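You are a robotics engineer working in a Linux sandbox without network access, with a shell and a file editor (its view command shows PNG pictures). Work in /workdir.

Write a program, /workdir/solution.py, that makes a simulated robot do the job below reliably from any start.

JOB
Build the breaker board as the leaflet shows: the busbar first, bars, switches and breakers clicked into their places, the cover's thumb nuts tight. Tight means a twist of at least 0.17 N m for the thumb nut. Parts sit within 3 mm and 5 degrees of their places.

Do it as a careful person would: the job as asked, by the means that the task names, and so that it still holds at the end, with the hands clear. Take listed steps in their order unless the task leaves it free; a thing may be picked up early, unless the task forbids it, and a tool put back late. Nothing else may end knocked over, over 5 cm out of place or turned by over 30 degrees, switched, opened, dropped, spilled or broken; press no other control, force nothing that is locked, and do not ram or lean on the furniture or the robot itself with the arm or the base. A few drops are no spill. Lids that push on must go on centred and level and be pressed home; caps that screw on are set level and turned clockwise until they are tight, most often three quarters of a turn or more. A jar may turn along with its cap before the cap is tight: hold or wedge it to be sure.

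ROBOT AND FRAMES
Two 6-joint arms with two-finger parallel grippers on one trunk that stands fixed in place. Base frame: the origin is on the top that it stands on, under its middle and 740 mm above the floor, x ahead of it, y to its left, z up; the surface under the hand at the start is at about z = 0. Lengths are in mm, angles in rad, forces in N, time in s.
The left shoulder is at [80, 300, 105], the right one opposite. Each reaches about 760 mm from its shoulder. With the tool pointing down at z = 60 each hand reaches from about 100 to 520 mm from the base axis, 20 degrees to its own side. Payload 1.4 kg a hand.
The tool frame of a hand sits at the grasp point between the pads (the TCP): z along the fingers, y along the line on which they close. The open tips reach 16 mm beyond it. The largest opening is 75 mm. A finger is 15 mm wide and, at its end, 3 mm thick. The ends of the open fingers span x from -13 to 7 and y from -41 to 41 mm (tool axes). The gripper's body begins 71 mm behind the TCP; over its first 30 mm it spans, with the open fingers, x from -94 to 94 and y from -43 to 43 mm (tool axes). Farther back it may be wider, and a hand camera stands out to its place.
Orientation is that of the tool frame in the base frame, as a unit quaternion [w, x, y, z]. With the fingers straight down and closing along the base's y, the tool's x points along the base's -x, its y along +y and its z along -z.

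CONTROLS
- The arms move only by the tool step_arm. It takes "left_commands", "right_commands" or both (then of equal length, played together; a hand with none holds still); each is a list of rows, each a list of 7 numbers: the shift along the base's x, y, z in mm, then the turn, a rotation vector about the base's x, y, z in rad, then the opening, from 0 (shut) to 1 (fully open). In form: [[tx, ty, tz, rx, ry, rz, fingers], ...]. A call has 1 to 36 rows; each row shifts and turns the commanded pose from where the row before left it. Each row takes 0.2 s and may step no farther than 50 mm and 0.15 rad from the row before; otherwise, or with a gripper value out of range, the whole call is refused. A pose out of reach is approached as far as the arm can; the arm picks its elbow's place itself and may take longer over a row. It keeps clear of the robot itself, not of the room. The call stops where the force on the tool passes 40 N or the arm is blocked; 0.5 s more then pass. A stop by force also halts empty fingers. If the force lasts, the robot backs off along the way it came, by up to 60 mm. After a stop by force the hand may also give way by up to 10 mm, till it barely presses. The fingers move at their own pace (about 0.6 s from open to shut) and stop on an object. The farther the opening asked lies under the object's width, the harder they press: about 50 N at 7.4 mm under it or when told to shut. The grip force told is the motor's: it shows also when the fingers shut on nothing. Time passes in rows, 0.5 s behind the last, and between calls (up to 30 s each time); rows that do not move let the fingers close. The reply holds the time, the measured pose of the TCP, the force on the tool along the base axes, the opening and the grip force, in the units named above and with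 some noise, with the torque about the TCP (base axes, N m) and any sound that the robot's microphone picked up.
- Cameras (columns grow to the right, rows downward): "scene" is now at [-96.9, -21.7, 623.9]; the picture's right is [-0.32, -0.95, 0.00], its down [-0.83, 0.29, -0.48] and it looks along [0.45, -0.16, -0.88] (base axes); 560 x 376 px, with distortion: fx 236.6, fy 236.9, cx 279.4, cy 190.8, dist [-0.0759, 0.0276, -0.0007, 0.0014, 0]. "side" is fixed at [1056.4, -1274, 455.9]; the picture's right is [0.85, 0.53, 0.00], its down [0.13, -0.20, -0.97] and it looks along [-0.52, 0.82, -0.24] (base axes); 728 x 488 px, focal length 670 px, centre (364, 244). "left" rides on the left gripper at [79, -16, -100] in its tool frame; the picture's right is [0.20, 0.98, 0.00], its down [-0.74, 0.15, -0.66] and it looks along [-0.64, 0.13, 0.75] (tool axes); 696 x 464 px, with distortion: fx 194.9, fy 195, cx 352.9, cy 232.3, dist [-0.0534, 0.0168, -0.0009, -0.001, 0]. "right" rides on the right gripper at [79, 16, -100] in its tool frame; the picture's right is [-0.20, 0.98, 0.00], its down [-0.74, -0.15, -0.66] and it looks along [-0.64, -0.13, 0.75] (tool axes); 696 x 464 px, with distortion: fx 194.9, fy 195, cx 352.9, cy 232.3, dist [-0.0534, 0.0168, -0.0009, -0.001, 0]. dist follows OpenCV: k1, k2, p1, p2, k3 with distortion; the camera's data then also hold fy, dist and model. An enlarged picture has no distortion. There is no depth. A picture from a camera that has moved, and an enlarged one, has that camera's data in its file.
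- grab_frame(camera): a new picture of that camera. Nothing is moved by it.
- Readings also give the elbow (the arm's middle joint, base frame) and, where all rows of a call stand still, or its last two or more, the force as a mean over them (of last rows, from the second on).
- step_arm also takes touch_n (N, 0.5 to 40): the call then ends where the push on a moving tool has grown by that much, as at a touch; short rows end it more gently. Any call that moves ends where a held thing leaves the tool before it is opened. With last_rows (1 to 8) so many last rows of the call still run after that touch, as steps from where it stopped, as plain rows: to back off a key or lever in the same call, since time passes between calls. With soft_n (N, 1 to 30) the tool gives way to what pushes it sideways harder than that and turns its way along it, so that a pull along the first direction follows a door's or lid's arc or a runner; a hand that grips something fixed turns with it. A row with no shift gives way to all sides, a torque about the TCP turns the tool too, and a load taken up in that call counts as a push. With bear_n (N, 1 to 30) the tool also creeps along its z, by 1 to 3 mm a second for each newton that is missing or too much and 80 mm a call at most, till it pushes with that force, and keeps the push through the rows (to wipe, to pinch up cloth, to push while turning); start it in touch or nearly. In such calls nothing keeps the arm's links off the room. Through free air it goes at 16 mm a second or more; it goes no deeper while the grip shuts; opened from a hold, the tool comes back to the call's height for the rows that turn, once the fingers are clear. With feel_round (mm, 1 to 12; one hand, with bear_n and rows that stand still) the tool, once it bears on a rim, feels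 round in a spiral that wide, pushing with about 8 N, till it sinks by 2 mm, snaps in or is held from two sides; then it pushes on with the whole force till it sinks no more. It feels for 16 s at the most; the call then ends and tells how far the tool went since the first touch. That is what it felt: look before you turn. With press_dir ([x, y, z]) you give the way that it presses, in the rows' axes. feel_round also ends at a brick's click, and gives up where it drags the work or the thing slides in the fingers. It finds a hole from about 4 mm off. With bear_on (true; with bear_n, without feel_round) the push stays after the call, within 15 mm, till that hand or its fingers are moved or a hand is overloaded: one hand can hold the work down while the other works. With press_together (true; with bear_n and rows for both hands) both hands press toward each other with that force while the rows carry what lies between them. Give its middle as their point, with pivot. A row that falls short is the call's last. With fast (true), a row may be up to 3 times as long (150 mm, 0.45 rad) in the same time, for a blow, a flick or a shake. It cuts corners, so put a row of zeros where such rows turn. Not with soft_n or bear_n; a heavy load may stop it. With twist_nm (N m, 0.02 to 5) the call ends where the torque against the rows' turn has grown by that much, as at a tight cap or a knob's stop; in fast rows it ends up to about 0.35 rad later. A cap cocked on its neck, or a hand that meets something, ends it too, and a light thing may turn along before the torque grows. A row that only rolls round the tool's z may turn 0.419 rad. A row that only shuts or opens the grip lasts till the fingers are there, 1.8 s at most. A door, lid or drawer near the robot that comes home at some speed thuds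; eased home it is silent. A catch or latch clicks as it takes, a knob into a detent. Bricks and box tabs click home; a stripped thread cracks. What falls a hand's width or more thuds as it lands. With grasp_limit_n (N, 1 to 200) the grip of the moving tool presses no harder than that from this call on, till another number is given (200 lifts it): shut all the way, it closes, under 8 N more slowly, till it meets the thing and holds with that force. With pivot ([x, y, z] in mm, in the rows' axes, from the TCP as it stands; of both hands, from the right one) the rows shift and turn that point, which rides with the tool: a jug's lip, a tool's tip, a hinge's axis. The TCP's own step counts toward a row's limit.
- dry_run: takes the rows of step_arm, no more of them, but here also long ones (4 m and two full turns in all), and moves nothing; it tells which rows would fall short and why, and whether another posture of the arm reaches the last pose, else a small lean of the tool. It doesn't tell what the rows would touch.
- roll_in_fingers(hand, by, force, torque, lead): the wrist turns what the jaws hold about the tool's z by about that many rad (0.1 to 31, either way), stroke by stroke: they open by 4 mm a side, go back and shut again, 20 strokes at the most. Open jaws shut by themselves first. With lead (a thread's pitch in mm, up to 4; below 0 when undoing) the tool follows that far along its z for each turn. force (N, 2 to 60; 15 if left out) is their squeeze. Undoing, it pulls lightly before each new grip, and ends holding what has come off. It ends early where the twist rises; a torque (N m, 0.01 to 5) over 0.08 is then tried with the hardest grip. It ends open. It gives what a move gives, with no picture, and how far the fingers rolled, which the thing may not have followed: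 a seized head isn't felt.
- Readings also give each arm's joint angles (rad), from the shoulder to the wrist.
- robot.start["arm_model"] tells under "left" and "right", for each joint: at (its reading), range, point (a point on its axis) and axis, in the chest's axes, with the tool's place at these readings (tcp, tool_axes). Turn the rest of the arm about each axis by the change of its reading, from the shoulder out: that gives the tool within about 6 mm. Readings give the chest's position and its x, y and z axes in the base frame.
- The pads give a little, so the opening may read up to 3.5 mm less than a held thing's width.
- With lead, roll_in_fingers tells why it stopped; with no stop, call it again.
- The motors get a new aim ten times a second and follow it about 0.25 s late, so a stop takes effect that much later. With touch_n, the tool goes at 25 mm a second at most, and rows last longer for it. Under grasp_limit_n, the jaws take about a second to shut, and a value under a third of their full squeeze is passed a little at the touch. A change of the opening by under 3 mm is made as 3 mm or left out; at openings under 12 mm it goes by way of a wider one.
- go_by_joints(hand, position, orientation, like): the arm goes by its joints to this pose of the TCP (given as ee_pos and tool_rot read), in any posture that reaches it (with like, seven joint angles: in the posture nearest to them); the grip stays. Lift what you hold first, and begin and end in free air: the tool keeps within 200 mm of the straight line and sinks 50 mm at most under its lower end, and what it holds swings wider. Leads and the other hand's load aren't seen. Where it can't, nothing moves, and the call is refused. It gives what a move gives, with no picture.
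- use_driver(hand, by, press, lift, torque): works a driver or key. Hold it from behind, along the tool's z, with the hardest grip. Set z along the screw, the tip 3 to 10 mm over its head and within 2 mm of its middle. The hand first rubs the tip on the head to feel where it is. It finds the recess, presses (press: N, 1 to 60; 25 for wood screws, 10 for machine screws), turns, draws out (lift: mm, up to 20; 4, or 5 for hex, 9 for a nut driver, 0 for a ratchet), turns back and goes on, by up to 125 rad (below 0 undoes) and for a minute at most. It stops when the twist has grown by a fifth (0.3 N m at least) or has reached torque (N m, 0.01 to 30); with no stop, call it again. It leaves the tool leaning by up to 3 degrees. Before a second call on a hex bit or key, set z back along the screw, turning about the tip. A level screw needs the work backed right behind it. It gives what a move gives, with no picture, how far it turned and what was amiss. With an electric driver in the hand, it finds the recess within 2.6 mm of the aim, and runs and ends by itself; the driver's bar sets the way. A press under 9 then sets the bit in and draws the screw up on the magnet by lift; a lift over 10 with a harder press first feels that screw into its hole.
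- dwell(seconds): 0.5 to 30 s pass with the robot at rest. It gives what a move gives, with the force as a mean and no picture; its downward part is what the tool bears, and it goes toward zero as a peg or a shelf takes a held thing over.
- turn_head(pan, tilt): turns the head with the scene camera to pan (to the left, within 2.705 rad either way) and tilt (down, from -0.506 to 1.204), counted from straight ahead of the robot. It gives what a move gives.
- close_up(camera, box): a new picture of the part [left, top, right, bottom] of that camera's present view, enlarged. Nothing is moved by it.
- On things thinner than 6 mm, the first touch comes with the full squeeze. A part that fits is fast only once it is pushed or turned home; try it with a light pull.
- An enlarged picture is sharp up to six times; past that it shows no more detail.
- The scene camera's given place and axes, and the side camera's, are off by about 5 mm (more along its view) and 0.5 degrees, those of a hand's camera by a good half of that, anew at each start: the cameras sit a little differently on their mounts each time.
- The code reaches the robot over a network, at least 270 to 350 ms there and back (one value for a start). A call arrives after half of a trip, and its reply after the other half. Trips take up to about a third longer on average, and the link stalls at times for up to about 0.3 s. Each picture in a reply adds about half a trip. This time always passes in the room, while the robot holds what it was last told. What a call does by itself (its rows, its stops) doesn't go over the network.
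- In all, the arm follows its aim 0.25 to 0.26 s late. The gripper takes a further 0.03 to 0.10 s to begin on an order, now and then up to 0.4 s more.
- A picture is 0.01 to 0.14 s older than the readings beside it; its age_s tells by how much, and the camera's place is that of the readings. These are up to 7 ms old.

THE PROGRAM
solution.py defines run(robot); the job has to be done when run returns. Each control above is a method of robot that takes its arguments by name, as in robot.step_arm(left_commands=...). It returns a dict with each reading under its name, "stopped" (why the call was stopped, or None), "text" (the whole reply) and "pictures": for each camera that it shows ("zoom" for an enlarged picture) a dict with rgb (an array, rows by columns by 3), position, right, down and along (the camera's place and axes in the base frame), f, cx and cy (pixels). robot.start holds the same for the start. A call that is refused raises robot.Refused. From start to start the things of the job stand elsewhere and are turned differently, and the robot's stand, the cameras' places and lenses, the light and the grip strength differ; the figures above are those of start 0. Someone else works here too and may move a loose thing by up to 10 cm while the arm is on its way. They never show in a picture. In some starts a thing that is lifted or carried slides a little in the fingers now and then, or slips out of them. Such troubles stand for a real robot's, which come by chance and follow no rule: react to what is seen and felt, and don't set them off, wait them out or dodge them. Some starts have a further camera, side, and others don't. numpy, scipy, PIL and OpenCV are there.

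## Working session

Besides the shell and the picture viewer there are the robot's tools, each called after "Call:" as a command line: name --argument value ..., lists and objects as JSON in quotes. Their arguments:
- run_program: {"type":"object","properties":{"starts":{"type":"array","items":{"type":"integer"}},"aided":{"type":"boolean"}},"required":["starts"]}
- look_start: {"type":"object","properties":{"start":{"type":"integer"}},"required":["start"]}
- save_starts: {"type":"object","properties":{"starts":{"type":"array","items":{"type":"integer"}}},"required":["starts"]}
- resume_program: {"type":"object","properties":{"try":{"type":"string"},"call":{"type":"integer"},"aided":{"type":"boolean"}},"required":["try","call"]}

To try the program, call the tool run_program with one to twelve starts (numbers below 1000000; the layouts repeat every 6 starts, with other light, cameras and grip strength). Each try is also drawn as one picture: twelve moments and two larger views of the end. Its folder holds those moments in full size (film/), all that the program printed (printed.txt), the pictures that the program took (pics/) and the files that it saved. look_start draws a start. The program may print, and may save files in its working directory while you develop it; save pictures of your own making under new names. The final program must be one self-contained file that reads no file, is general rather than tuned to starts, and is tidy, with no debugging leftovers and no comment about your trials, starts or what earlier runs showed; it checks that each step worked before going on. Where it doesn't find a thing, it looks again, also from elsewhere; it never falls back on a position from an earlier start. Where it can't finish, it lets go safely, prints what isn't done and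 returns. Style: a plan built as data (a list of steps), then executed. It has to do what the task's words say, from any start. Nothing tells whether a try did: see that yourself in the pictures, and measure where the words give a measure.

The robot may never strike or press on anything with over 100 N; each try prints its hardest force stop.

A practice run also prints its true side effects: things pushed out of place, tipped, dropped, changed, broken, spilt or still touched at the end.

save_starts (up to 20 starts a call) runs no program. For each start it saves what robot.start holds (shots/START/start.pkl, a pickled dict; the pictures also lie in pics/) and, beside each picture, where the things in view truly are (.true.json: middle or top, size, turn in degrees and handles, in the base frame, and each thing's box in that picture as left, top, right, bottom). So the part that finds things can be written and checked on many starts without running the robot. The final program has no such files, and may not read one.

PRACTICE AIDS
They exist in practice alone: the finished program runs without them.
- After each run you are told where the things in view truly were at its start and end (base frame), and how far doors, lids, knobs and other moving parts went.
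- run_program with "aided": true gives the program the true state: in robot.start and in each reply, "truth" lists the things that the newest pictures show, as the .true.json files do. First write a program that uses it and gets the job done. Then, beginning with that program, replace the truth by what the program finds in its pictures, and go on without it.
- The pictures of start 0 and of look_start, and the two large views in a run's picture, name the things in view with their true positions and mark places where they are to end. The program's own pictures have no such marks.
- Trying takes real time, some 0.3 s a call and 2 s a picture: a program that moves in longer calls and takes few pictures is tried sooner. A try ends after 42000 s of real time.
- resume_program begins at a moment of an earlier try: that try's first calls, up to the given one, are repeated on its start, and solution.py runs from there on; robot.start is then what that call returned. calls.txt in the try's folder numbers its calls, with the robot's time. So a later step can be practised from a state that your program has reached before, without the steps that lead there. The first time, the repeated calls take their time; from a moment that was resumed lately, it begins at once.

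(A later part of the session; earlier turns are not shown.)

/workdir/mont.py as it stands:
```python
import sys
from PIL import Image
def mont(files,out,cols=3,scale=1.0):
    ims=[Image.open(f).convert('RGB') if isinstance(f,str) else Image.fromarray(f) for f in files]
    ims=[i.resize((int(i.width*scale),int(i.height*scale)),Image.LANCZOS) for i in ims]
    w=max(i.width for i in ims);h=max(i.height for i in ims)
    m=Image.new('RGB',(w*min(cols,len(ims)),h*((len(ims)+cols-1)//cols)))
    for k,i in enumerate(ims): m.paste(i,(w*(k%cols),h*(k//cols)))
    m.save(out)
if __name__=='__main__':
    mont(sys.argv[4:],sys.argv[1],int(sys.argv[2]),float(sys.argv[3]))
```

View /workdir/pics/m.png

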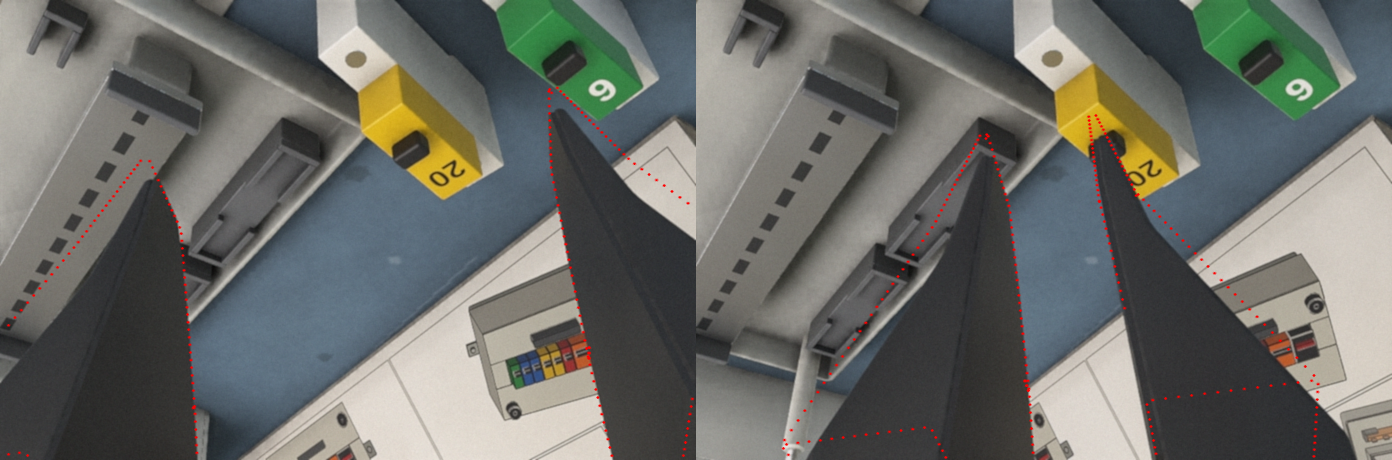

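```bash
cd /workdir && ls -la && cat src/a_geom.py
```

```text
total 124
drwxr-xr-x  9 agent agent  4096 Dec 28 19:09 .
drwxr-xr-x 22 root  root   4096 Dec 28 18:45 ..
drwxr-xr-x  2 agent agent  4096 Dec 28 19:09 __pycache__
-rw-r--r--  1 agent agent  2329 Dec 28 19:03 board.pkl
-rw-r--r--  1 agent agent  2210 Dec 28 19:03 board2.pkl
-rw-r--r--  1 agent agent 28561 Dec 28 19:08 cal.pkl
-rw-r--r--  1 agent agent  4736 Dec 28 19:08 dev.py
-rw-r--r--  1 agent agent   563 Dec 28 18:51 dump.py
drwxr-xr-x  2 agent agent  4096 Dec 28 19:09 exp
-rw-r--r--  1 agent agent   713 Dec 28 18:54 kin_test.py
-rwxr-xr-x  1 agent agent    88 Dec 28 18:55 mk
-rw-r--r--  1 agent agent  3470 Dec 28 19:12 models_dev.py
-rw-r--r--  1 agent agent   572 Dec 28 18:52 mont.py
drwxr-xr-x  2 agent agent  4096 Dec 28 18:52 pics
drwxr-xr-x 14 agent agent  4096 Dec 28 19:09 runs
drwxr-xr-x 20 agent agent  4096 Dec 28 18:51 shots
-rw-r--r--  1 agent agent  6499 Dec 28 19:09 solution.py
drwxr-xr-x  2 agent agent  4096 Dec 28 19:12 src
drwxr-xr-x  3 agent agent  4096 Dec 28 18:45 start0
-rw-r--r--  1 agent agent  2033 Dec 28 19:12 t.py
-rw-r--r--  1 agent agent  1478 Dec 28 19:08 t2.py
-rw-r--r--  1 agent agent  1632 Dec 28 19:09 t3.py
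import math
import numpy as np
import cv2
from scipy.spatial import ConvexHull
from scipy.spatial.transform import Rotation


# ---------------------------------------------------------------- geometry

def vec(*values):
    return np.array(values, float)


def unit(v):
    return v / np.linalg.norm(v)


def rot(rotvec):
    return cv2.Rodrigues(np.asarray(rotvec, float).reshape(3, 1))[0]


def rotvec_of(R):
    return Rotation.from_matrix(R).as_rotvec()


def pose(R=None, p=(0, 0, 0)):
    T = np.eye(4)
    if R is not None:
        T[:3, :3] = R
    T[:3, 3] = p
    return T


def shift(x, y, z):
    return pose(None, (x, y, z))


def turn(x, y, z):
    return pose(rot((x, y, z)))


def flat_pose(x, y, yaw, z=0.0):
    return pose(rot((0, 0, yaw)), (x, y, z))


def inv(T):
    return pose(T[:3, :3].T, -T[:3, :3].T @ T[:3, 3])


def apply(T, points):
    return np.asarray(points, float) @ T[:3, :3].T + T[:3, 3]


def yaw_of(T):
    return math.atan2(T[1, 0], T[0, 0])


def gap(A, B):
    """The shift and the turn (base axes) that take pose A to pose B."""
    return B[:3, 3] - A[:3, 3], rotvec_of(B[:3, :3] @ A[:3, :3].T)


def between(A, B, share):
    d, w = gap(A, B)
    return pose(rot(w * share) @ A[:3, :3], A[:3, 3] + d * share)


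def moved(T, d, w=(0, 0, 0)):
    return pose(rot(w) @ T[:3, :3], T[:3, 3] + np.asarray(d, float))


class Chain:
    """The six joints of one arm, from the model that the robot gives at the start."""

    USED = [0, 1, 3, 4, 5, 6]

    def __init__(self, model, chest):
        take = lambda key: np.array(model[key], float)[self.USED]
        self.at, self.limits = take('at'), take('range')
        self.points = take('point') + chest
        self.axes = np.array([unit(a) for a in take('axis')])
        u, _, vt = np.linalg.svd(np.array(model['tool_axes'], float).T)
        self.tool = pose(u @ vt, np.array(model['tcp']) + chest)

    def links(self, q):
        """The tool's pose, and each joint's point and axis, at the angles q."""
        R, p = np.eye(3), np.zeros(3)
        points, axes = np.empty((6, 3)), np.empty((6, 3))
        for i in range(6):
            points[i], axes[i] = R @ self.points[i] + p, R @ self.axes[i]
            R = R @ rot(self.axes[i] * (q[i] - self.at[i]))
            p = points[i] - R @ self.points[i]
        return pose(R, p) @ self.tool, points, axes

    def forward(self, q):
        return self.links(q)[0]

    def jacobian(self, q):
        T, points, axes = self.links(q)
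        return T, np.vstack([np.cross(axes, T[:3, 3] - points).T, axes.T])

    def inverse(self, goal, q=None):
        """Joint angles for a pose, whatever the limits; None where it is too far."""
        if q is None:
            d = goal[:3, 3] - self.points[0]
            q = self.at.copy()
            q[0] = math.atan2(d[1], d[0]) * self.axes[0][2]
            q[5] += rotvec_of(self.forward(q)[:3, :3].T @ goal[:3, :3])[2] * -self.axes[5][2]
        q = np.array(q, float)
        scale = vec(1, 1, 1, 200, 200, 200)
        for _ in range(40):
            T, J = self.jacobian(q)
            miss = np.concatenate(gap(T, goal)) * scale
            if np.abs(miss).max() < 0.02:
                q[5] = (q[5] + math.pi) % math.tau - math.pi
                return q
            J = J * scale[:, None]
            step = np.linalg.solve(J.T @ J + 25 * np.eye(6), J.T @ miss)
            q += step * min(1.0, 0.4 / np.abs(step).max())
        return None

    def room(self, q):
        """How far the angles q are from the nearest joint limit."""
        if q is None:
            return -1.0
        return float(min((q - self.limits[:, 0]).min(), (self.limits[:, 1] - q).min()))
```

```bash
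cd /workdir && cat src/b_shape.py src/d_view.py
```

```text
# ---------------------------------------------------------------- shapes

TABLE = (95, 120, 145)


class Solid:
    """A convex piece: its planes, and its edges with the normals of the faces that meet there."""

    def __init__(self, corners, colour, bevel=0.0):
        self.corners, self.colour, self.bevel = np.array(corners, float), colour, bevel
        self.span = None
        hull = ConvexHull(self.corners)
        _, first = np.unique(hull.equations.round(4) + 0.0, axis=0, return_index=True)
        self.planes = hull.equations[first]
        self.edges = {}
        for i, face in enumerate(hull.simplices):
            for k, j in enumerate(hull.neighbors[i]):
                n1, n2 = hull.equations[i, :3], hull.equations[j, :3]
                if n1 @ n2 < 0.9999:
                    self.edges[tuple(sorted(np.delete(face, k)))] = (n1, n2)

    def edge_points(self, spacing):
        """Rows of point, direction, the two normals and the bevel."""
        rows = []
        for (i, j), (n1, n2) in sorted(self.edges.items()):
            a, b = self.corners[i], self.corners[j]
            length = np.linalg.norm(b - a)
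            if length > 1.2:
                count = max(1, round(length / spacing))
                rest = [*(b - a) / length, *n1, *n2, self.bevel]
                rows += [[*(a + (b - a) * (k + 0.5) / count), *rest] for k in range(count)]
        return rows


def box(x, y, z, colour, bevel=0.0):
    """A block by its spans along x, y and z; a single number is a half width."""
    spans = [(-s, s) if np.isscalar(s) else sorted(s) for s in (x, y, z)]
    solid = Solid([(a, b, c) for a in spans[0] for b in spans[1] for c in spans[2]], colour, bevel)
    solid.span = np.array(spans, float).T
    return solid


def rod(x, y, radius, z, colour, sides=12):
    """An upright cylinder."""
    angles = np.arange(sides) * math.tau / sides
    return Solid([(x + radius * math.cos(a), y + radius * math.sin(a), h) for a in angles for h in z], colour)


class Shape:
    """A rigid thing made of convex pieces, with points along all of its edges."""

    def __init__(self, solids, spacing):
        boxes = [s for s in solids if s.span is not None]
        self.hulls = [s for s in solids if s.span is None]
        self.boxes = np.array([s.span for s in boxes]).reshape(-1, 2, 3)
        self.colours = np.array([s.colour for s in boxes + self.hulls], float)
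        self.edges = np.array([row for s in solids for row in s.edge_points(spacing)])
        corners = np.concatenate([s.corners for s in solids])
        self.low, self.high = corners.min(0), corners.max(0)
        self.middle = (self.low + self.high) / 2
        self.radius = np.linalg.norm(self.high - self.low) / 2

    def outline(self, eye):
        """Sharp corners, seen points and directions of the edges that face an eye at this place."""
        p, along, n1, n2, bevel = np.split(self.edges, [3, 6, 9, 12], axis=1)
        f1, f2 = (((eye - p) * n).sum(1, keepdims=True) for n in (n1, n2))
        out = np.where((f1 > 0) & (f2 > 0), n1 + n2, np.abs(f2) * n1 + np.abs(f1) * n2)
        out /= np.linalg.norm(out, axis=1, keepdims=True) + 1e-9
        facing = ((f1 > 0) | (f2 > 0))[:, 0]
        return p[facing], (p + bevel * (out - n1 - n2))[facing], along[facing]

    def cast(self, eye, rays):
        """For each ray: how far it goes, and the colour and the normal that it meets."""
        rays = np.where(np.abs(rays) < 1e-9, 1e-9, rays)
        reach, which = np.full(len(rays), np.inf), np.zeros(len(rays), int)
        normal, rows = np.zeros((len(rays), 3)), np.arange(len(rays))
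        if len(self.boxes):
            a, b = ((self.boxes[None, :, k] - eye) / rays[:, None] for k in (0, 1))
            entry = np.minimum(a, b)
            near, far = entry.max(2), np.maximum(a, b).min(2)
            near[(near > far) | (near < 0)] = np.inf
            which = near.argmin(1)
            reach = near[rows, which]
            face = entry[rows, which].argmax(1)
            normal[rows, face] = -np.sign(rays[rows, face])
        for k, hull in enumerate(self.hulls):
            rate = rays @ hull.planes[:, :3].T + 1e-12
            cross = -(hull.planes[:, :3] @ eye + hull.planes[:, 3]) / rate
            entry = np.where(rate < 0, cross, -np.inf)
            near, far = entry.max(1), np.where(rate > 0, cross, np.inf).min(1)
            hit = (near > 0) & (near < far) & (near < reach)
            reach[hit], which[hit] = near[hit], len(self.boxes) + k
            normal[hit] = hull.planes[entry[hit].argmax(1), :3]
        return reach, self.colours[which], normal

    def distance(self, points):
        """Roughly how far points of its own frame are from the shape; below 0 inside."""
        least = np.full(len(points), np.inf)
        if len(self.boxes):
            out = np.maximum(self.boxes[None, :, 0] - points[:, None], points[:, None] - self.boxes[None, :, 1])
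            least = (np.linalg.norm(np.maximum(out, 0), axis=2) + np.minimum(out.max(2), 0)).min(1)
        for hull in self.hulls:
            least = np.minimum(least, (points @ hull.planes[:, :3].T + hull.planes[:, 3]).max(1))
        return least


def cast(bodies, eye, rays):
    """Distance, shaded colour, normal and body (-1: the table) that each ray meets."""
    reach = np.full(len(rays), 5000.0)
    colour = np.tile(vec(*TABLE), (len(rays), 1))
    normal = np.tile(vec(0, 0, 1), (len(rays), 1))
    owner = np.full(len(rays), -1)
    for k, (shape, T) in enumerate(bodies):
        to_middle = apply(T, shape.middle) - eye
        near = np.flatnonzero(to_middle @ to_middle - (rays @ to_middle) ** 2 < shape.radius ** 2)
        if len(near):
            t, c, n = shape.cast(apply(inv(T), eye), rays[near] @ T[:3, :3])
            hit = t < reach[near]
            i = near[hit]
            reach[i], colour[i], normal[i], owner[i] = t[hit], c[hit], n[hit] @ T[:3, :3].T, k
    return reach, colour * (0.72 + 0.28 * normal[:, 2:]), normal, owner


# ---------------------------------------------------------------- pictures

class View:
    """A picture with its camera; the pose T may be a better one than the camera tells."""

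    def __init__(self, picture, T=None):
        self.rgb = picture['rgb']
        self.height, self.width = self.rgb.shape[:2]
        self.focal = vec(picture['f'], picture.get('fy', picture['f']))
        self.centre = vec(picture['cx'], picture['cy']) - 0.5
        self.dist = np.array(picture.get('dist', np.zeros(5)), float)
        u, _, vt = np.linalg.svd(np.array([picture[k] for k in ('right', 'down', 'along')]).T)
        self.told = pose(u @ vt, picture['position'])
        self.T = self.told if T is None else T
        self.smooth = cv2.GaussianBlur(self.rgb.astype(np.float32), (0, 0), 0.7)
        self.hidden = np.zeros((self.height, self.width), np.uint8)

    def project(self, points):
        p = apply(inv(self.T), points)
        z = np.maximum(p[..., 2], 1e-3)
        x, y = p[..., 0] / z, p[..., 1] / z
        if self.dist.any():
            k1, k2, p1, p2, k3 = self.dist
            r2 = np.minimum(x * x + y * y, 6.0)
            radial = 1 + r2 * (k1 + r2 * (k2 + r2 * k3))
            x, y = (x * radial + 2 * p1 * x * y + p2 * (r2 + 2 * x * x),
                    y * radial + 2 * p2 * x * y + p1 * (r2 + 2 * y * y))
        return np.stack([x, y], -1) * self.focal + self.centre

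    def inside(self, pixels, margin=2):
        ok = (pixels >= margin).all(-1) & (pixels < (self.width - 1 - margin, self.height - 1 - margin)).all(-1)
        at = np.where(ok[..., None], pixels, 0).round().astype(int)
        return ok & (self.hidden[at[..., 1], at[..., 0]] == 0)

    def sample(self, pixels, image=None):
        at = pixels.astype(np.float32)
        return cv2.remap(self.smooth if image is None else image, at[..., 0], at[..., 1],
                         cv2.INTER_LINEAR, borderMode=cv2.BORDER_REPLICATE)


class Edges:
    """The edges of one body that a view should show, with the colours expected on both sides."""

    def __init__(self, view, shape, T, others=(), most=900):
        eye = view.T[:3, 3]
        corners, local, along = shape.outline(apply(inv(T), eye))
        index = np.flatnonzero(view.inside(view.project(apply(T, local))))
        index = index[::len(index) // (3 * most) + 1]
        points, along = apply(T, local[index]), along[index] @ T[:3, :3].T
        sight = apply(T, corners[index]) - eye
        far = np.linalg.norm(sight, axis=1)
        across = np.cross(sight / far[:, None], along)
        slant = np.linalg.norm(across, axis=1)
        across /= slant[:, None] + 1e-9
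        spread = np.maximum(0.6, far / view.focal[0])
        colours, own, clear = [], [], []
        for sign in (-1, 1):
            rays = sight + across * (sign * spread)[:, None]
            rays /= np.linalg.norm(rays, axis=1, keepdims=True)
            reach, colour, normal, owner = cast([(shape, T), *others], eye, rays)
            off_face = np.abs(((rays * reach[:, None] - sight) * normal).sum(1))
            own.append((owner == 0) & (off_face < 0.5 + spread) & (np.abs(reach - far) < 1 + 15 * spread))
            clear.append(own[-1] | (reach > far - 1 - 3 * spread))
            colours.append(colour)
        seen = (own[0] | own[1]) & clear[0] & clear[1] & (slant > 0.25)
        c0, c1 = colours
        step = (c1 - c0) / (c1 + c0 + 60).mean(1, keepdims=True)
        contrast = np.linalg.norm(step, axis=1)
        keep = np.flatnonzero(seen & (contrast > 0.07))
        keep = keep[::len(keep) // most + 1]
        self.view, self.index, self.local = view, index[keep], local[index[keep]]
        self.sides = np.stack([c0[keep], c1[keep]], 1)
        self.step = step[keep] / contrast[keep, None]
        self.weight = np.minimum(1.0, contrast[keep] / 0.25)
        self.pixels = view.project(points[keep])
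        tangent = view.project(points[keep] + 0.1 * along[keep]) - self.pixels
        tangent /= np.linalg.norm(tangent, axis=1, keepdims=True)
        self.normal = tangent[:, ::-1] * (1, -1)
        sideways = ((view.project(points[keep] + 0.1 * across[keep]) - self.pixels) * self.normal).sum(1)
        self.normal *= np.sign(sideways)[:, None]
        self.scale = np.abs(sideways) / 0.1

    def __len__(self):
        return len(self.local)

    def candidates(self, reach, count=4):
        """Across each edge, the offsets (pixels) and merits of the likeliest steps in colour."""
        offsets = np.arange(-reach - 3, reach + 4, dtype=float)
        line = self.pixels[:, None] + offsets[None, :, None] * self.normal[:, None]
        tangent = self.normal[:, None, ::-1] * (1, -1)
        profile = sum(self.view.sample(line + k * tangent) for k in (-1.5, 0, 1.5)) / 3
        slope = ((profile[:, 2:] - profile[:, :-2]) * self.step[:, None]).sum(2)
        left, mid, right = slope[:, 1:-3], slope[:, 2:-2], slope[:, 3:-1]
        before, after = profile[:, 1:-5], profile[:, 5:-1]
        strength = np.maximum(mid, 0) / ((before + after).mean(2) + 40)
        merit = strength ** 2 / (strength ** 2 + 0.05 ** 2)
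        merit *= np.exp(-0.5 * (tint_gap(before, self.sides[:, :1]) + tint_gap(after, self.sides[:, 1:])) / 0.35 ** 2)
        merit *= (mid > left) & (mid >= right) & self.view.inside(line[:, 3:-3])
        place = offsets[3:-3] + 0.5 * (left - right) / np.minimum(left - 2 * mid + right, -1e-6)
        best = np.argsort(-merit, axis=1)[:, :count]
        merit = np.take_along_axis(merit, best, 1)
        return np.where(merit > 0, np.take_along_axis(place, best, 1), 0), merit

    def jacobian(self, T, about):
        """Pixels across each edge for a shift, and for a turn about a point (base axes)."""
        points = apply(T, self.local)
        here = self.view.project(points)
        rate = np.stack([((self.view.project(points + d) - here) * self.normal).sum(1) / 0.01
                         for d in 0.01 * np.eye(3)], 1)
        return np.hstack([rate, np.cross(points - about, rate)])

    def offset(self, T):
        return ((self.view.project(apply(T, self.local)) - self.pixels) * self.normal).sum(1)


def tint(colours):
    logs = np.log(colours + 25.0)
    return logs - logs.mean(-1, keepdims=True)


def tint_gap(a, b):
    return ((tint(a) - tint(b)) ** 2).sum(-1)


def skew(v):
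    return np.array([[0, -v[2], v[1]], [v[2], 0, -v[0]], [-v[1], v[0], 0]])


def doubt(shifts, turns, pivot=(0, 0, 0)):
    """Covariance of a pose from spreads in mm and degrees; it turns about a point this far off."""
    spread = np.diag(np.concatenate([np.ones(3) * shifts, np.radians(np.ones(3) * turns)]))
    spread[:3, 3:] = skew(pivot) @ spread[3:, 3:]
    return spread @ spread.T


class Fit:
    def __init__(self, T, cov, score, count):
        self.T, self.cov, self.score, self.count = T, cov, score, count


def fit_pose(views, shape, prior, cov, others=(), start=None, reaches=(14, 7, 4), most=900):
    """Moves a shape from its likely pose till its edges lie on those in the views."""
    T = prior if start is None else start
    stiff = np.linalg.inv(cov)
    total, score, count = stiff, 0.0, 0
    for reach in reaches:
        sets = [e for e in (Edges(v, shape, T, others, most) for v in views) if len(e) > 3]
        if not sets:
            return Fit(T, cov, 0.0, 0)
        found = [e.candidates(reach) for e in sets]
        place, merit = (np.concatenate([f[k] for f in found]) for k in (0, 1))
        weight = np.concatenate([e.weight for e in sets])
        floor = np.concatenate([np.hypot(0.45, 0.15 * e.scale) for e in sets])
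        J = np.concatenate([e.jacobian(T, T[:3, 3]) for e in sets])
        for width in np.geomspace(reach / 2, reach / 6, 6):
            sigma = np.maximum(width, floor)
            miss = place - np.concatenate([e.offset(T) for e in sets])[:, None]
            like = merit * np.exp(-0.5 * (miss / sigma[:, None]) ** 2)
            share = like / (like.sum(1, keepdims=True) + 0.1)
            w = weight * 0.15 / np.maximum(0.5 * sigma, floor) ** 2
            total = stiff + J.T @ (J * (w * share.sum(1))[:, None])
            pull = J.T @ (w * (share * miss).sum(1)) + stiff @ np.concatenate(gap(T, prior))
            step = np.linalg.solve(total, pull)
            T = moved(T, step[:3], step[3:])
        close = merit * np.exp(-0.5 * (miss / (2 * floor[:, None])) ** 2)
        score, count = float(close.max(1) @ weight / weight.sum()), len(weight)
    return Fit(T, np.linalg.inv(total), score, count)


def search(view, shape, poses, cov, radius, others=(), keep=3):
    """Slides each pose's edges over the picture; returns the best matches as poses."""
    blur = cv2.GaussianBlur(view.smooth, (0, 0), 1.3)
    level = blur.mean(2, keepdims=True) * 2 + 40
    gx, gy = (cv2.Sobel(blur, cv2.CV_32F, a, 1 - a, scale=0.25) / level for a in (1, 0))
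    tints = tint(view.smooth).astype(np.float32)
    steps = np.arange(-radius, radius + 1, 2.0)
    slides = np.stack(np.meshgrid(steps, steps), -1).reshape(-1, 2)
    matches = []
    for T in poses:
        e = Edges(view, shape, T, others, 160)
        if len(e) < 10:
            continue
        at, normal = e.pixels[:, None] + slides, e.normal[:, None]
        slope = view.sample(at, gx) * normal[..., :1] + view.sample(at, gy) * normal[..., 1:]
        strength = np.maximum((slope * e.step[:, None]).sum(2), 0)
        wrong = sum(((view.sample(at + k * normal, tints) - tint(e.sides[:, None, i])) ** 2).sum(2)
                    for i, k in enumerate((-2.5, 2.5)))
        merit = strength / (strength + 0.04) * np.exp(-0.5 * wrong / 0.35 ** 2)
        scores = (e.weight @ merit / e.weight.sum()).reshape(len(steps), -1).astype(np.float32)
        peaks = np.flatnonzero(scores == cv2.dilate(scores, np.ones((5, 5))))
        for i in peaks[np.argsort(-scores.flat[peaks])[:keep]]:
            matches.append((scores.flat[i], T, e, slides[i]))
    results = []
    for _, T, e, slide in sorted(matches, key=lambda m: -m[0])[:keep]:
        J = e.jacobian(T, T[:3, 3])
        step = np.linalg.solve(J.T @ J / 20 + np.linalg.inv(cov), J.T @ (e.normal @ slide) / 20)
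        results.append(moved(T, step[:3], step[3:]))
    return results
```

```bash
cd /workdir && cat dev.py models_dev.py exp/base0.py mk
```

```text
exec(open('/workdir/src/a_geom.py').read())
import json,pickle,glob
from PIL import Image
from mont import mont
np.set_printoptions(precision=2,suppress=True,linewidth=170)
def load(f):
    f=f[:-4] if f.endswith('.png') else f
    c=json.load(open(f+'.json'))
    for k in('position','right','down','along','dist'):
        if k in c: c[k]=np.array(c[k],float)
    c['rgb']=np.array(Image.open(f+'.png').convert('RGB')); return c
def pic(run,n): return load(glob.glob(f'/workdir/runs/{run}/pics/{n:03d}_*.png')[0])
def campose(c): return pose(np.array([c['right'],c['down'],c['along']]).T,c['position'])
def back(c,u,z):
    d=c['along']+c['right']*(u[0]-c['cx'])/c['f']+c['down']*(u[1]-c['cy'])/c['f']
    return c['position']+d*(z-c['position'][2])/d[2]
def rectify(c,T,xr,yr,s=4,grid=10):
    X,Y=np.meshgrid(np.arange(xr[0],xr[1],1/s),np.arange(yr[1],yr[0],-1/s))
    P=apply(inv(campose(c))@T,np.stack([X,Y,0*X],-1))
    im=cv2.remap(c['rgb'],(c['f']*P[...,0]/P[...,2]+c['cx']-.5).astype('f4'),(c['f']*P[...,1]/P[...,2]+c['cy']-.5).astype('f4'),cv2.INTER_CUBIC)
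    return im
def gridded(im,xr,yr,s=4,grid=10):
    im=im.copy()
    for x in range(-(-xr[0]//grid)*grid,xr[1],grid):
        for y in range(-(-yr[0]//grid)*grid,yr[1],grid):
            cv2.circle(im,(int((x-xr[0])*s),int((yr[1]-y)*s)),1,(255,0,0),-1)
        if x%(2*grid)==0: cv2.putText(im,str(x),(int((x-xr[0])*s)-10,12),0,.4,(255,255,0))
    for y in range(-(-yr[0]//grid)*grid,yr[1],grid):
        if y%(2*grid)==0: cv2.putText(im,str(y),(0,int((yr[1]-y)*s)+4),0,.4,(255,255,0))
    return im
for f in('b_shape','d_view'): exec(open(f'/workdir/src/{f}.py').read())
def draw(view,items,others=(),k=2):
    im=cv2.resize(view.rgb,None,fx=k,fy=k,interpolation=cv2.INTER_CUBIC)
    for shape,T in items:
        e=Edges(view,shape,T,[o for o in list(items)+list(others) if o[1] is not T],most=3000)
        for u in e.pixels: cv2.circle(im,tuple(((u+.5)*k*16-8).astype(int)),12,(255,0,0),-1,cv2.LINE_AA,4)
    return im
def shot(run,n):
    fs=sorted(glob.glob(f'/workdir/runs/{run}/pics/*.png')); out=[]
    for f in fs:
        k=int(f.split('/')[-1][:3])
        if k==n: out.append(View(load(f)))
        elif k>n and out:
            if 'zoom' not in f: break
            v=View(load(f))
            if np.linalg.norm(v.T[:3,3]-out[0].T[:3,3])<1: v.T=out[0].T; out.append(v)
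    return out
def bundle(make,P,free,shots,Ts,spacing=2.037,iters=(7,5,4,4,3),others=None,prior=2.):
    P=dict(P); Ts=list(Ts); n=len(free)
    for reach in iters:
        S=Shape(make(P),spacing); Sd=[Shape(make({**P,k:P[k]+1e-4}),spacing) for k in free]
        A=np.eye(n)/prior**2; b=np.zeros(n); sc=[]
        for i,vs in enumerate(shots):
            oth=others[i] if others else ()
            f=fit_pose(vs,S,Ts[i],doubt(10,5),oth,reaches=(reach,),most=2500); T=Ts[i]=f.T; sc.append(f.score)
            H=np.zeros((6+n,6+n)); g=np.zeros(6+n)
            for v in vs:
                e=Edges(v,S,T,oth,2500)
                if len(e)<5: continue
                pl,me=e.candidates(reach); sig=np.hypot(.6,.2*e.scale*reach/3)
                like=me*np.exp(-.5*(pl/sig[:,None]/1.5)**2); sh=like/(like.sum(1,keepdims=True)+.1)
                eye=apply(inv(T),v.T[:3,3]); J=e.jacobian(T,T[:3,3])
                Jd=np.stack([(((s.outline(eye)[1][e.index]-e.local)@T[:3,:3].T)*J[:,:3]).sum(1)/1e-4 for s in Sd],1)
                J=np.hstack([J,Jd]); w=e.weight/sig**2*.3
                H+=J.T@(J*(w*sh.sum(1))[:,None]); g+=J.T@(w*(sh*pl).sum(1))
            K=np.linalg.inv(H[:6,:6]+np.linalg.inv(doubt(10,5)))
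            A+=H[6:,6:]-H[6:,:6]@K@H[:6,6:]; b+=g[6:]-H[6:,:6]@K@g[:6]
        d=np.linalg.solve(A,b)
        for k,x in zip(free,d): P[k]+=x
    sd=np.sqrt(np.diag(np.linalg.inv(A)))
    print(' '.join(f'{k}={P[k]:.2f}({s:.2f})' for k,s in zip(free,sd))); print('scores',np.array(sc))
    return P,Ts
def plot(series,w=500,h=350,title=''):
    im=np.full((h,w,3),255,np.uint8); X=np.concatenate([s[0] for s in series]);Y=np.concatenate([s[1] for s in series])
    x0,x1,y0,y1=X.min(),X.max()+1e-9,Y.min(),Y.max()+1e-9
    f=lambda x,y:(int(40+(x-x0)/(x1-x0)*(w-50)),int(h-20-(y-y0)/(y1-y0)*(h-35)))
    for k in range(5):
        x=x0+(x1-x0)*k/4;y=y0+(y1-y0)*k/4
        cv2.line(im,f(x,y0),f(x,y1),(220,)*3);cv2.line(im,f(x0,y),f(x1,y),(220,)*3)
        cv2.putText(im,f'{x:.3g}',(f(x,y0)[0]-15,h-5),0,.35,(0,0,0));cv2.putText(im,f'{y:.3g}',(0,f(x0,y)[1]),0,.35,(0,0,0))
    cv2.putText(im,title,(60,12),0,.45,(0,0,0))
    for s,c in zip(series,[(0,0,255),(255,0,0),(0,160,0),(200,120,0),(160,0,160),(0,160,160)]):
        p=[f(x,y) for x,y in zip(*s)]
        cv2.polylines(im,[np.array(p)],False,c,1)
        for u in p: cv2.circle(im,u,2,c,-1)
    return im
GREY=(170,170,165); DARK=(85,85,90); STEEL=(135,135,130); SLOT=(60,60,60); WHITE=(225,225,220); BLACK=(50,48,50)
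BP=dict(L=116,W=81,H=20,t=2.5,fl=4,rz=29,rw=17.5,rl=93,pitch=18,sl=5.5,sw=2.5,es=90.3,et=3,ez=41,hx=48.5,hy=64.5,hl=41.5,hw=9.5,hz=20,hf=16,ht=3,hg=12,cy=-36,cw=6.8,ct=3,cx0=73,cx1=91.5,cz=12,px=104,py=64,pr=6,pz=72,sr=3,sz=87,tx=137,tw=12,tz=3,pw=12,rt=1.5)
def board(p):
    class P: pass
    P.__dict__; P=type('P',(),p)
    s=[box(P.L,P.W,(0,P.fl),GREY),box(P.rl,P.rw,(P.rz-P.rt,P.rz),STEEL),box(P.rl,P.pw,(P.fl,P.rz-P.rt),GREY)]
    s+=[box(((k-4.5)*P.pitch-P.sl,(k-4.5)*P.pitch+P.sl),P.sw,(P.rz,P.rz+.05),SLOT) for k in range(10)]
    for a in(-1,1):
        s+=[box((a*P.L,a*(P.L-P.t)),P.W,(0,P.H),GREY,0.8),box(P.L,(a*P.W,a*(P.W-P.t)),(0,P.H),GREY,0.8),
            box((a*P.L,a*P.tx),P.tw,(0,P.tz),GREY),box((a*P.es,a*(P.es+P.et)),P.rw,(P.rz,P.ez),DARK),
            box((a*P.hx-P.hl,a*P.hx+P.hl),(P.hy-P.hw,P.hy+P.hw),(P.fl,P.hf),DARK),
            box((a*P.cx1,a*(P.cx1-P.ct)),(P.cy-P.cw,P.cy+P.cw),(P.fl,P.cz),DARK),
            rod(a*P.px,a*P.py,P.pr,(P.fl,P.pz),WHITE),rod(a*P.px,a*P.py,P.sr,(P.pz,P.sz),GREY)]
        for b in(-1,1):
            s+=[box((a*P.cx0,a*P.cx1),(P.cy+b*P.cw,P.cy+b*(P.cw-P.ct)),(P.fl,P.cz),DARK),
                box((a*P.hx+b*P.hl,a*P.hx+b*(P.hl-P.ht)),(P.hy-P.hw,P.hy+P.hw),(P.hf,P.hz),DARK)]
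            for c in(-1,1):
                s+=[box((a*P.hx+b*P.hg,a*P.hx+b*P.hl),(P.hy+c*P.hw,P.hy+c*(P.hw-P.ht)),(P.hf,P.hz),DARK)]
    return s
RED=(200,55,55); ORANGE=(228,125,55); BLUE=(50,100,195); GREEN=(55,150,80); YELLOW=(230,195,45); BRASS=(170,135,60); COPPER=(215,115,60)
def ns(p): return type('P',(),p)
KP=dict(w=8.6,l=42,sh=44,nl=22.5,nw=8.6,nz=68,gl=18,gz=5,lw=5,ly0=-11,ly1=-3,lz=75,sy=32,sr=3.5)
def breaker(p,col=RED,xs=(0,)):
    P=ns(p)
    s=[box(P.w,P.l,(P.gz,P.sh),WHITE,.7),box(P.nw,P.nl,(P.sh,P.nz),col,.7),box(P.lw,(P.ly0,P.ly1),(P.nz,P.lz),BLACK,1.2)]
    for a in(-1,1):
        s+=[box(P.w,(a*P.gl,a*P.l),(0,P.gz+2),WHITE,.7)]
    return s
TP=dict(l=38,w=6,h=11,bl=34,bw=4,bz=17,sp=9.5,sr=2.7,sz=19)
def bar(p,col=BLUE):
    P=ns(p)
    return [box(P.l,P.w,(0,P.h),col,.8),box(P.bl,P.bw,(P.h,P.bz),BRASS,.3)]+[rod((k-3)*P.sp,0,P.sr,(P.bz,P.sz),(180,180,180)) for k in range(7)]
UP=dict(l=88,w=3.5,h=15,tl=4,tw=.8,tz=20,p=18)
def busbar(p):
    P=ns(p)
    return [box(P.l,P.w,(0,P.h),ORANGE,.5)]+[box(((k-4.5)*P.p-P.tl,(k-4.5)*P.p+P.tl),P.tw,(P.h,P.tz),(150,70,30)) for k in range(10)]
CP=dict(l=120,w=85,h=68,t=3,wl=92,ww=24,rl=40,ry=-42,rw=7,rz=82,hx=104,hy=64,hr=4.5)
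def cover(p):
    P=ns(p); z=(P.h-P.t,P.h)
    s=[box(P.rl,(P.ry-P.rw,P.ry+P.rw),(P.h,P.rz),(105,105,105),2)]
    for a in(-1,1):
        s+=[box(P.l,(a*P.ww,a*P.w),z,WHITE),box((a*P.wl,a*P.l),P.w,z,WHITE),box(P.l,(a*P.w,a*(P.w-P.t)),(0,P.h),WHITE),box((a*P.l,a*(P.l-P.t)),P.w,(0,P.h),WHITE),rod(a*P.hx,a*P.hy,P.hr,(P.h,P.h+.05),SLOT),box(P.l-P.t,(a*(P.w-P.t),a*(P.w-P.t-.1)),(0,P.h-P.t),(70,85,100)),box((a*(P.l-P.t),a*(P.l-P.t-.1)),P.w-P.t,(0,P.h-P.t),(70,85,100))]
    return s
FP=dict(x0=6.,x1=7.,x2=9.,b0=-6.,b1=-32.,b2=-68.,t0=2.5,t1=8.,t2=22.,z0=16.,z1=-12.,z2=-48.,g1=0.,g2=2.)
def fingers(p,w):
    P=ns(p); s=[]
    for a in(-1,1):
        ring=lambda z,x,b,t,g:[(x,a*(w/2+g),z),(b,a*(w/2+g),z),(x,a*(w/2+t),z),(b,a*(w/2+t),z)]
        r0,r1,r2=ring(P.z0,P.x0,P.b0,P.t0,0),ring(P.z1,P.x1,P.b1,P.t1,P.g1),ring(P.z2,P.x2,P.b2,P.t2,P.g2)
        s+=[Solid(r0+r1,(60,60,62)),Solid(r1+r2,(60,60,62))]
    return s

import pickle
DOWN=np.diag([-1.,1,-1])
def tool_pose(r,h):
    w,x,y,z=r[h+'_tool_rot']
    return pose(Rotation.from_quat([x,y,z,w]).as_matrix(), r[h+'_ee_pos'])
def proj(c,P):
    d=np.asarray(P,float)-c['position']
    x,y,z=d@c['right'],d@c['down'],d@c['along']
    x/=z;y/=z
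    k=c.get('dist',[0]*5); r2=x*x+y*y; s=1+k[0]*r2+k[1]*r2*r2
    return np.array([c['f']*x*s+c['cx'],c['f']*y*s+c['cy']])
class X:
    def __init__(s,robot):
        s.robot=robot; s.r=robot.start; s.grip={'left':1,'right':1}; s.cam=dict(robot.start['pictures']); s.log=[]
    def T(s,h): return tool_pose(s.r,h)
    def rows(s,h,rows,**k):
        s.r=s.robot.step_arm(**{h+'_commands':[[float(v) for v in r] for r in rows]},**k)
        ex=[l for l in s.r['text'].split('\n') if not any(l.startswith(p) for p in('t:','left_','right_','chest','head','right joints','left joints'))]
        if ex or s.r['stopped']: print('   !',s.r['stopped'],ex)
        s.log.append((h,rows,k,{a:b for a,b in s.r.items() if a not in('pictures','text')}))
        return s.r
    def go(s,h,G,step=30,n=1,verbose=True,**k):
        for i in range(n):
            d,w=gap(s.T(h),G); m=int(max(np.linalg.norm(d)/step,np.linalg.norm(w)/0.12))+1
            while m>0:
                mm=min(m,33)
                s.rows(h,[list(d/m)+list(w/m)+[s.grip[h]]]*mm+[[0]*6+[s.grip[h]]],**k); d=d*(m-mm)/m; w=w*(m-mm)/m; m-=mm
            d,w=gap(G,s.T(h))
            if verbose: print('go',h,G[:3,3].round(0),'err',d.round(1),np.degrees(w).round(1),'F',s.r[h+'_wrist_force'])
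    def frame(s,cam):
        s.cam[cam]=s.robot.grab_frame(camera=cam)['pictures'][cam]; return s.cam[cam]
    def zoom(s,cam,P,k=6):
        c=s.cam[cam]; H,W=c['rgb'].shape[:2]; u=proj(c,P); w=W/k/2; h=H/k/2
        u=np.clip(u,[w,h],[W-w,H-h])
        return s.robot.close_up(camera=cam,box=[float(u[0]-w),float(u[1]-h),float(u[0]+w),float(u[1]+h)])['pictures']['zoom']
    def save(s): pickle.dump(s.log,open('log.pkl','wb'))
def hand(x,y,z,yaw=0,tilt=0,side=0):
    return pose(rot((0,0,np.radians(yaw)))@rot((0,-np.radians(tilt),0))@rot((np.radians(side),0,0))@DOWN,(x,y,z))
#!/bin/bash
cat "$@" > /workdir/solution.py; python3 -m py_compile /workdir/solution.py
```

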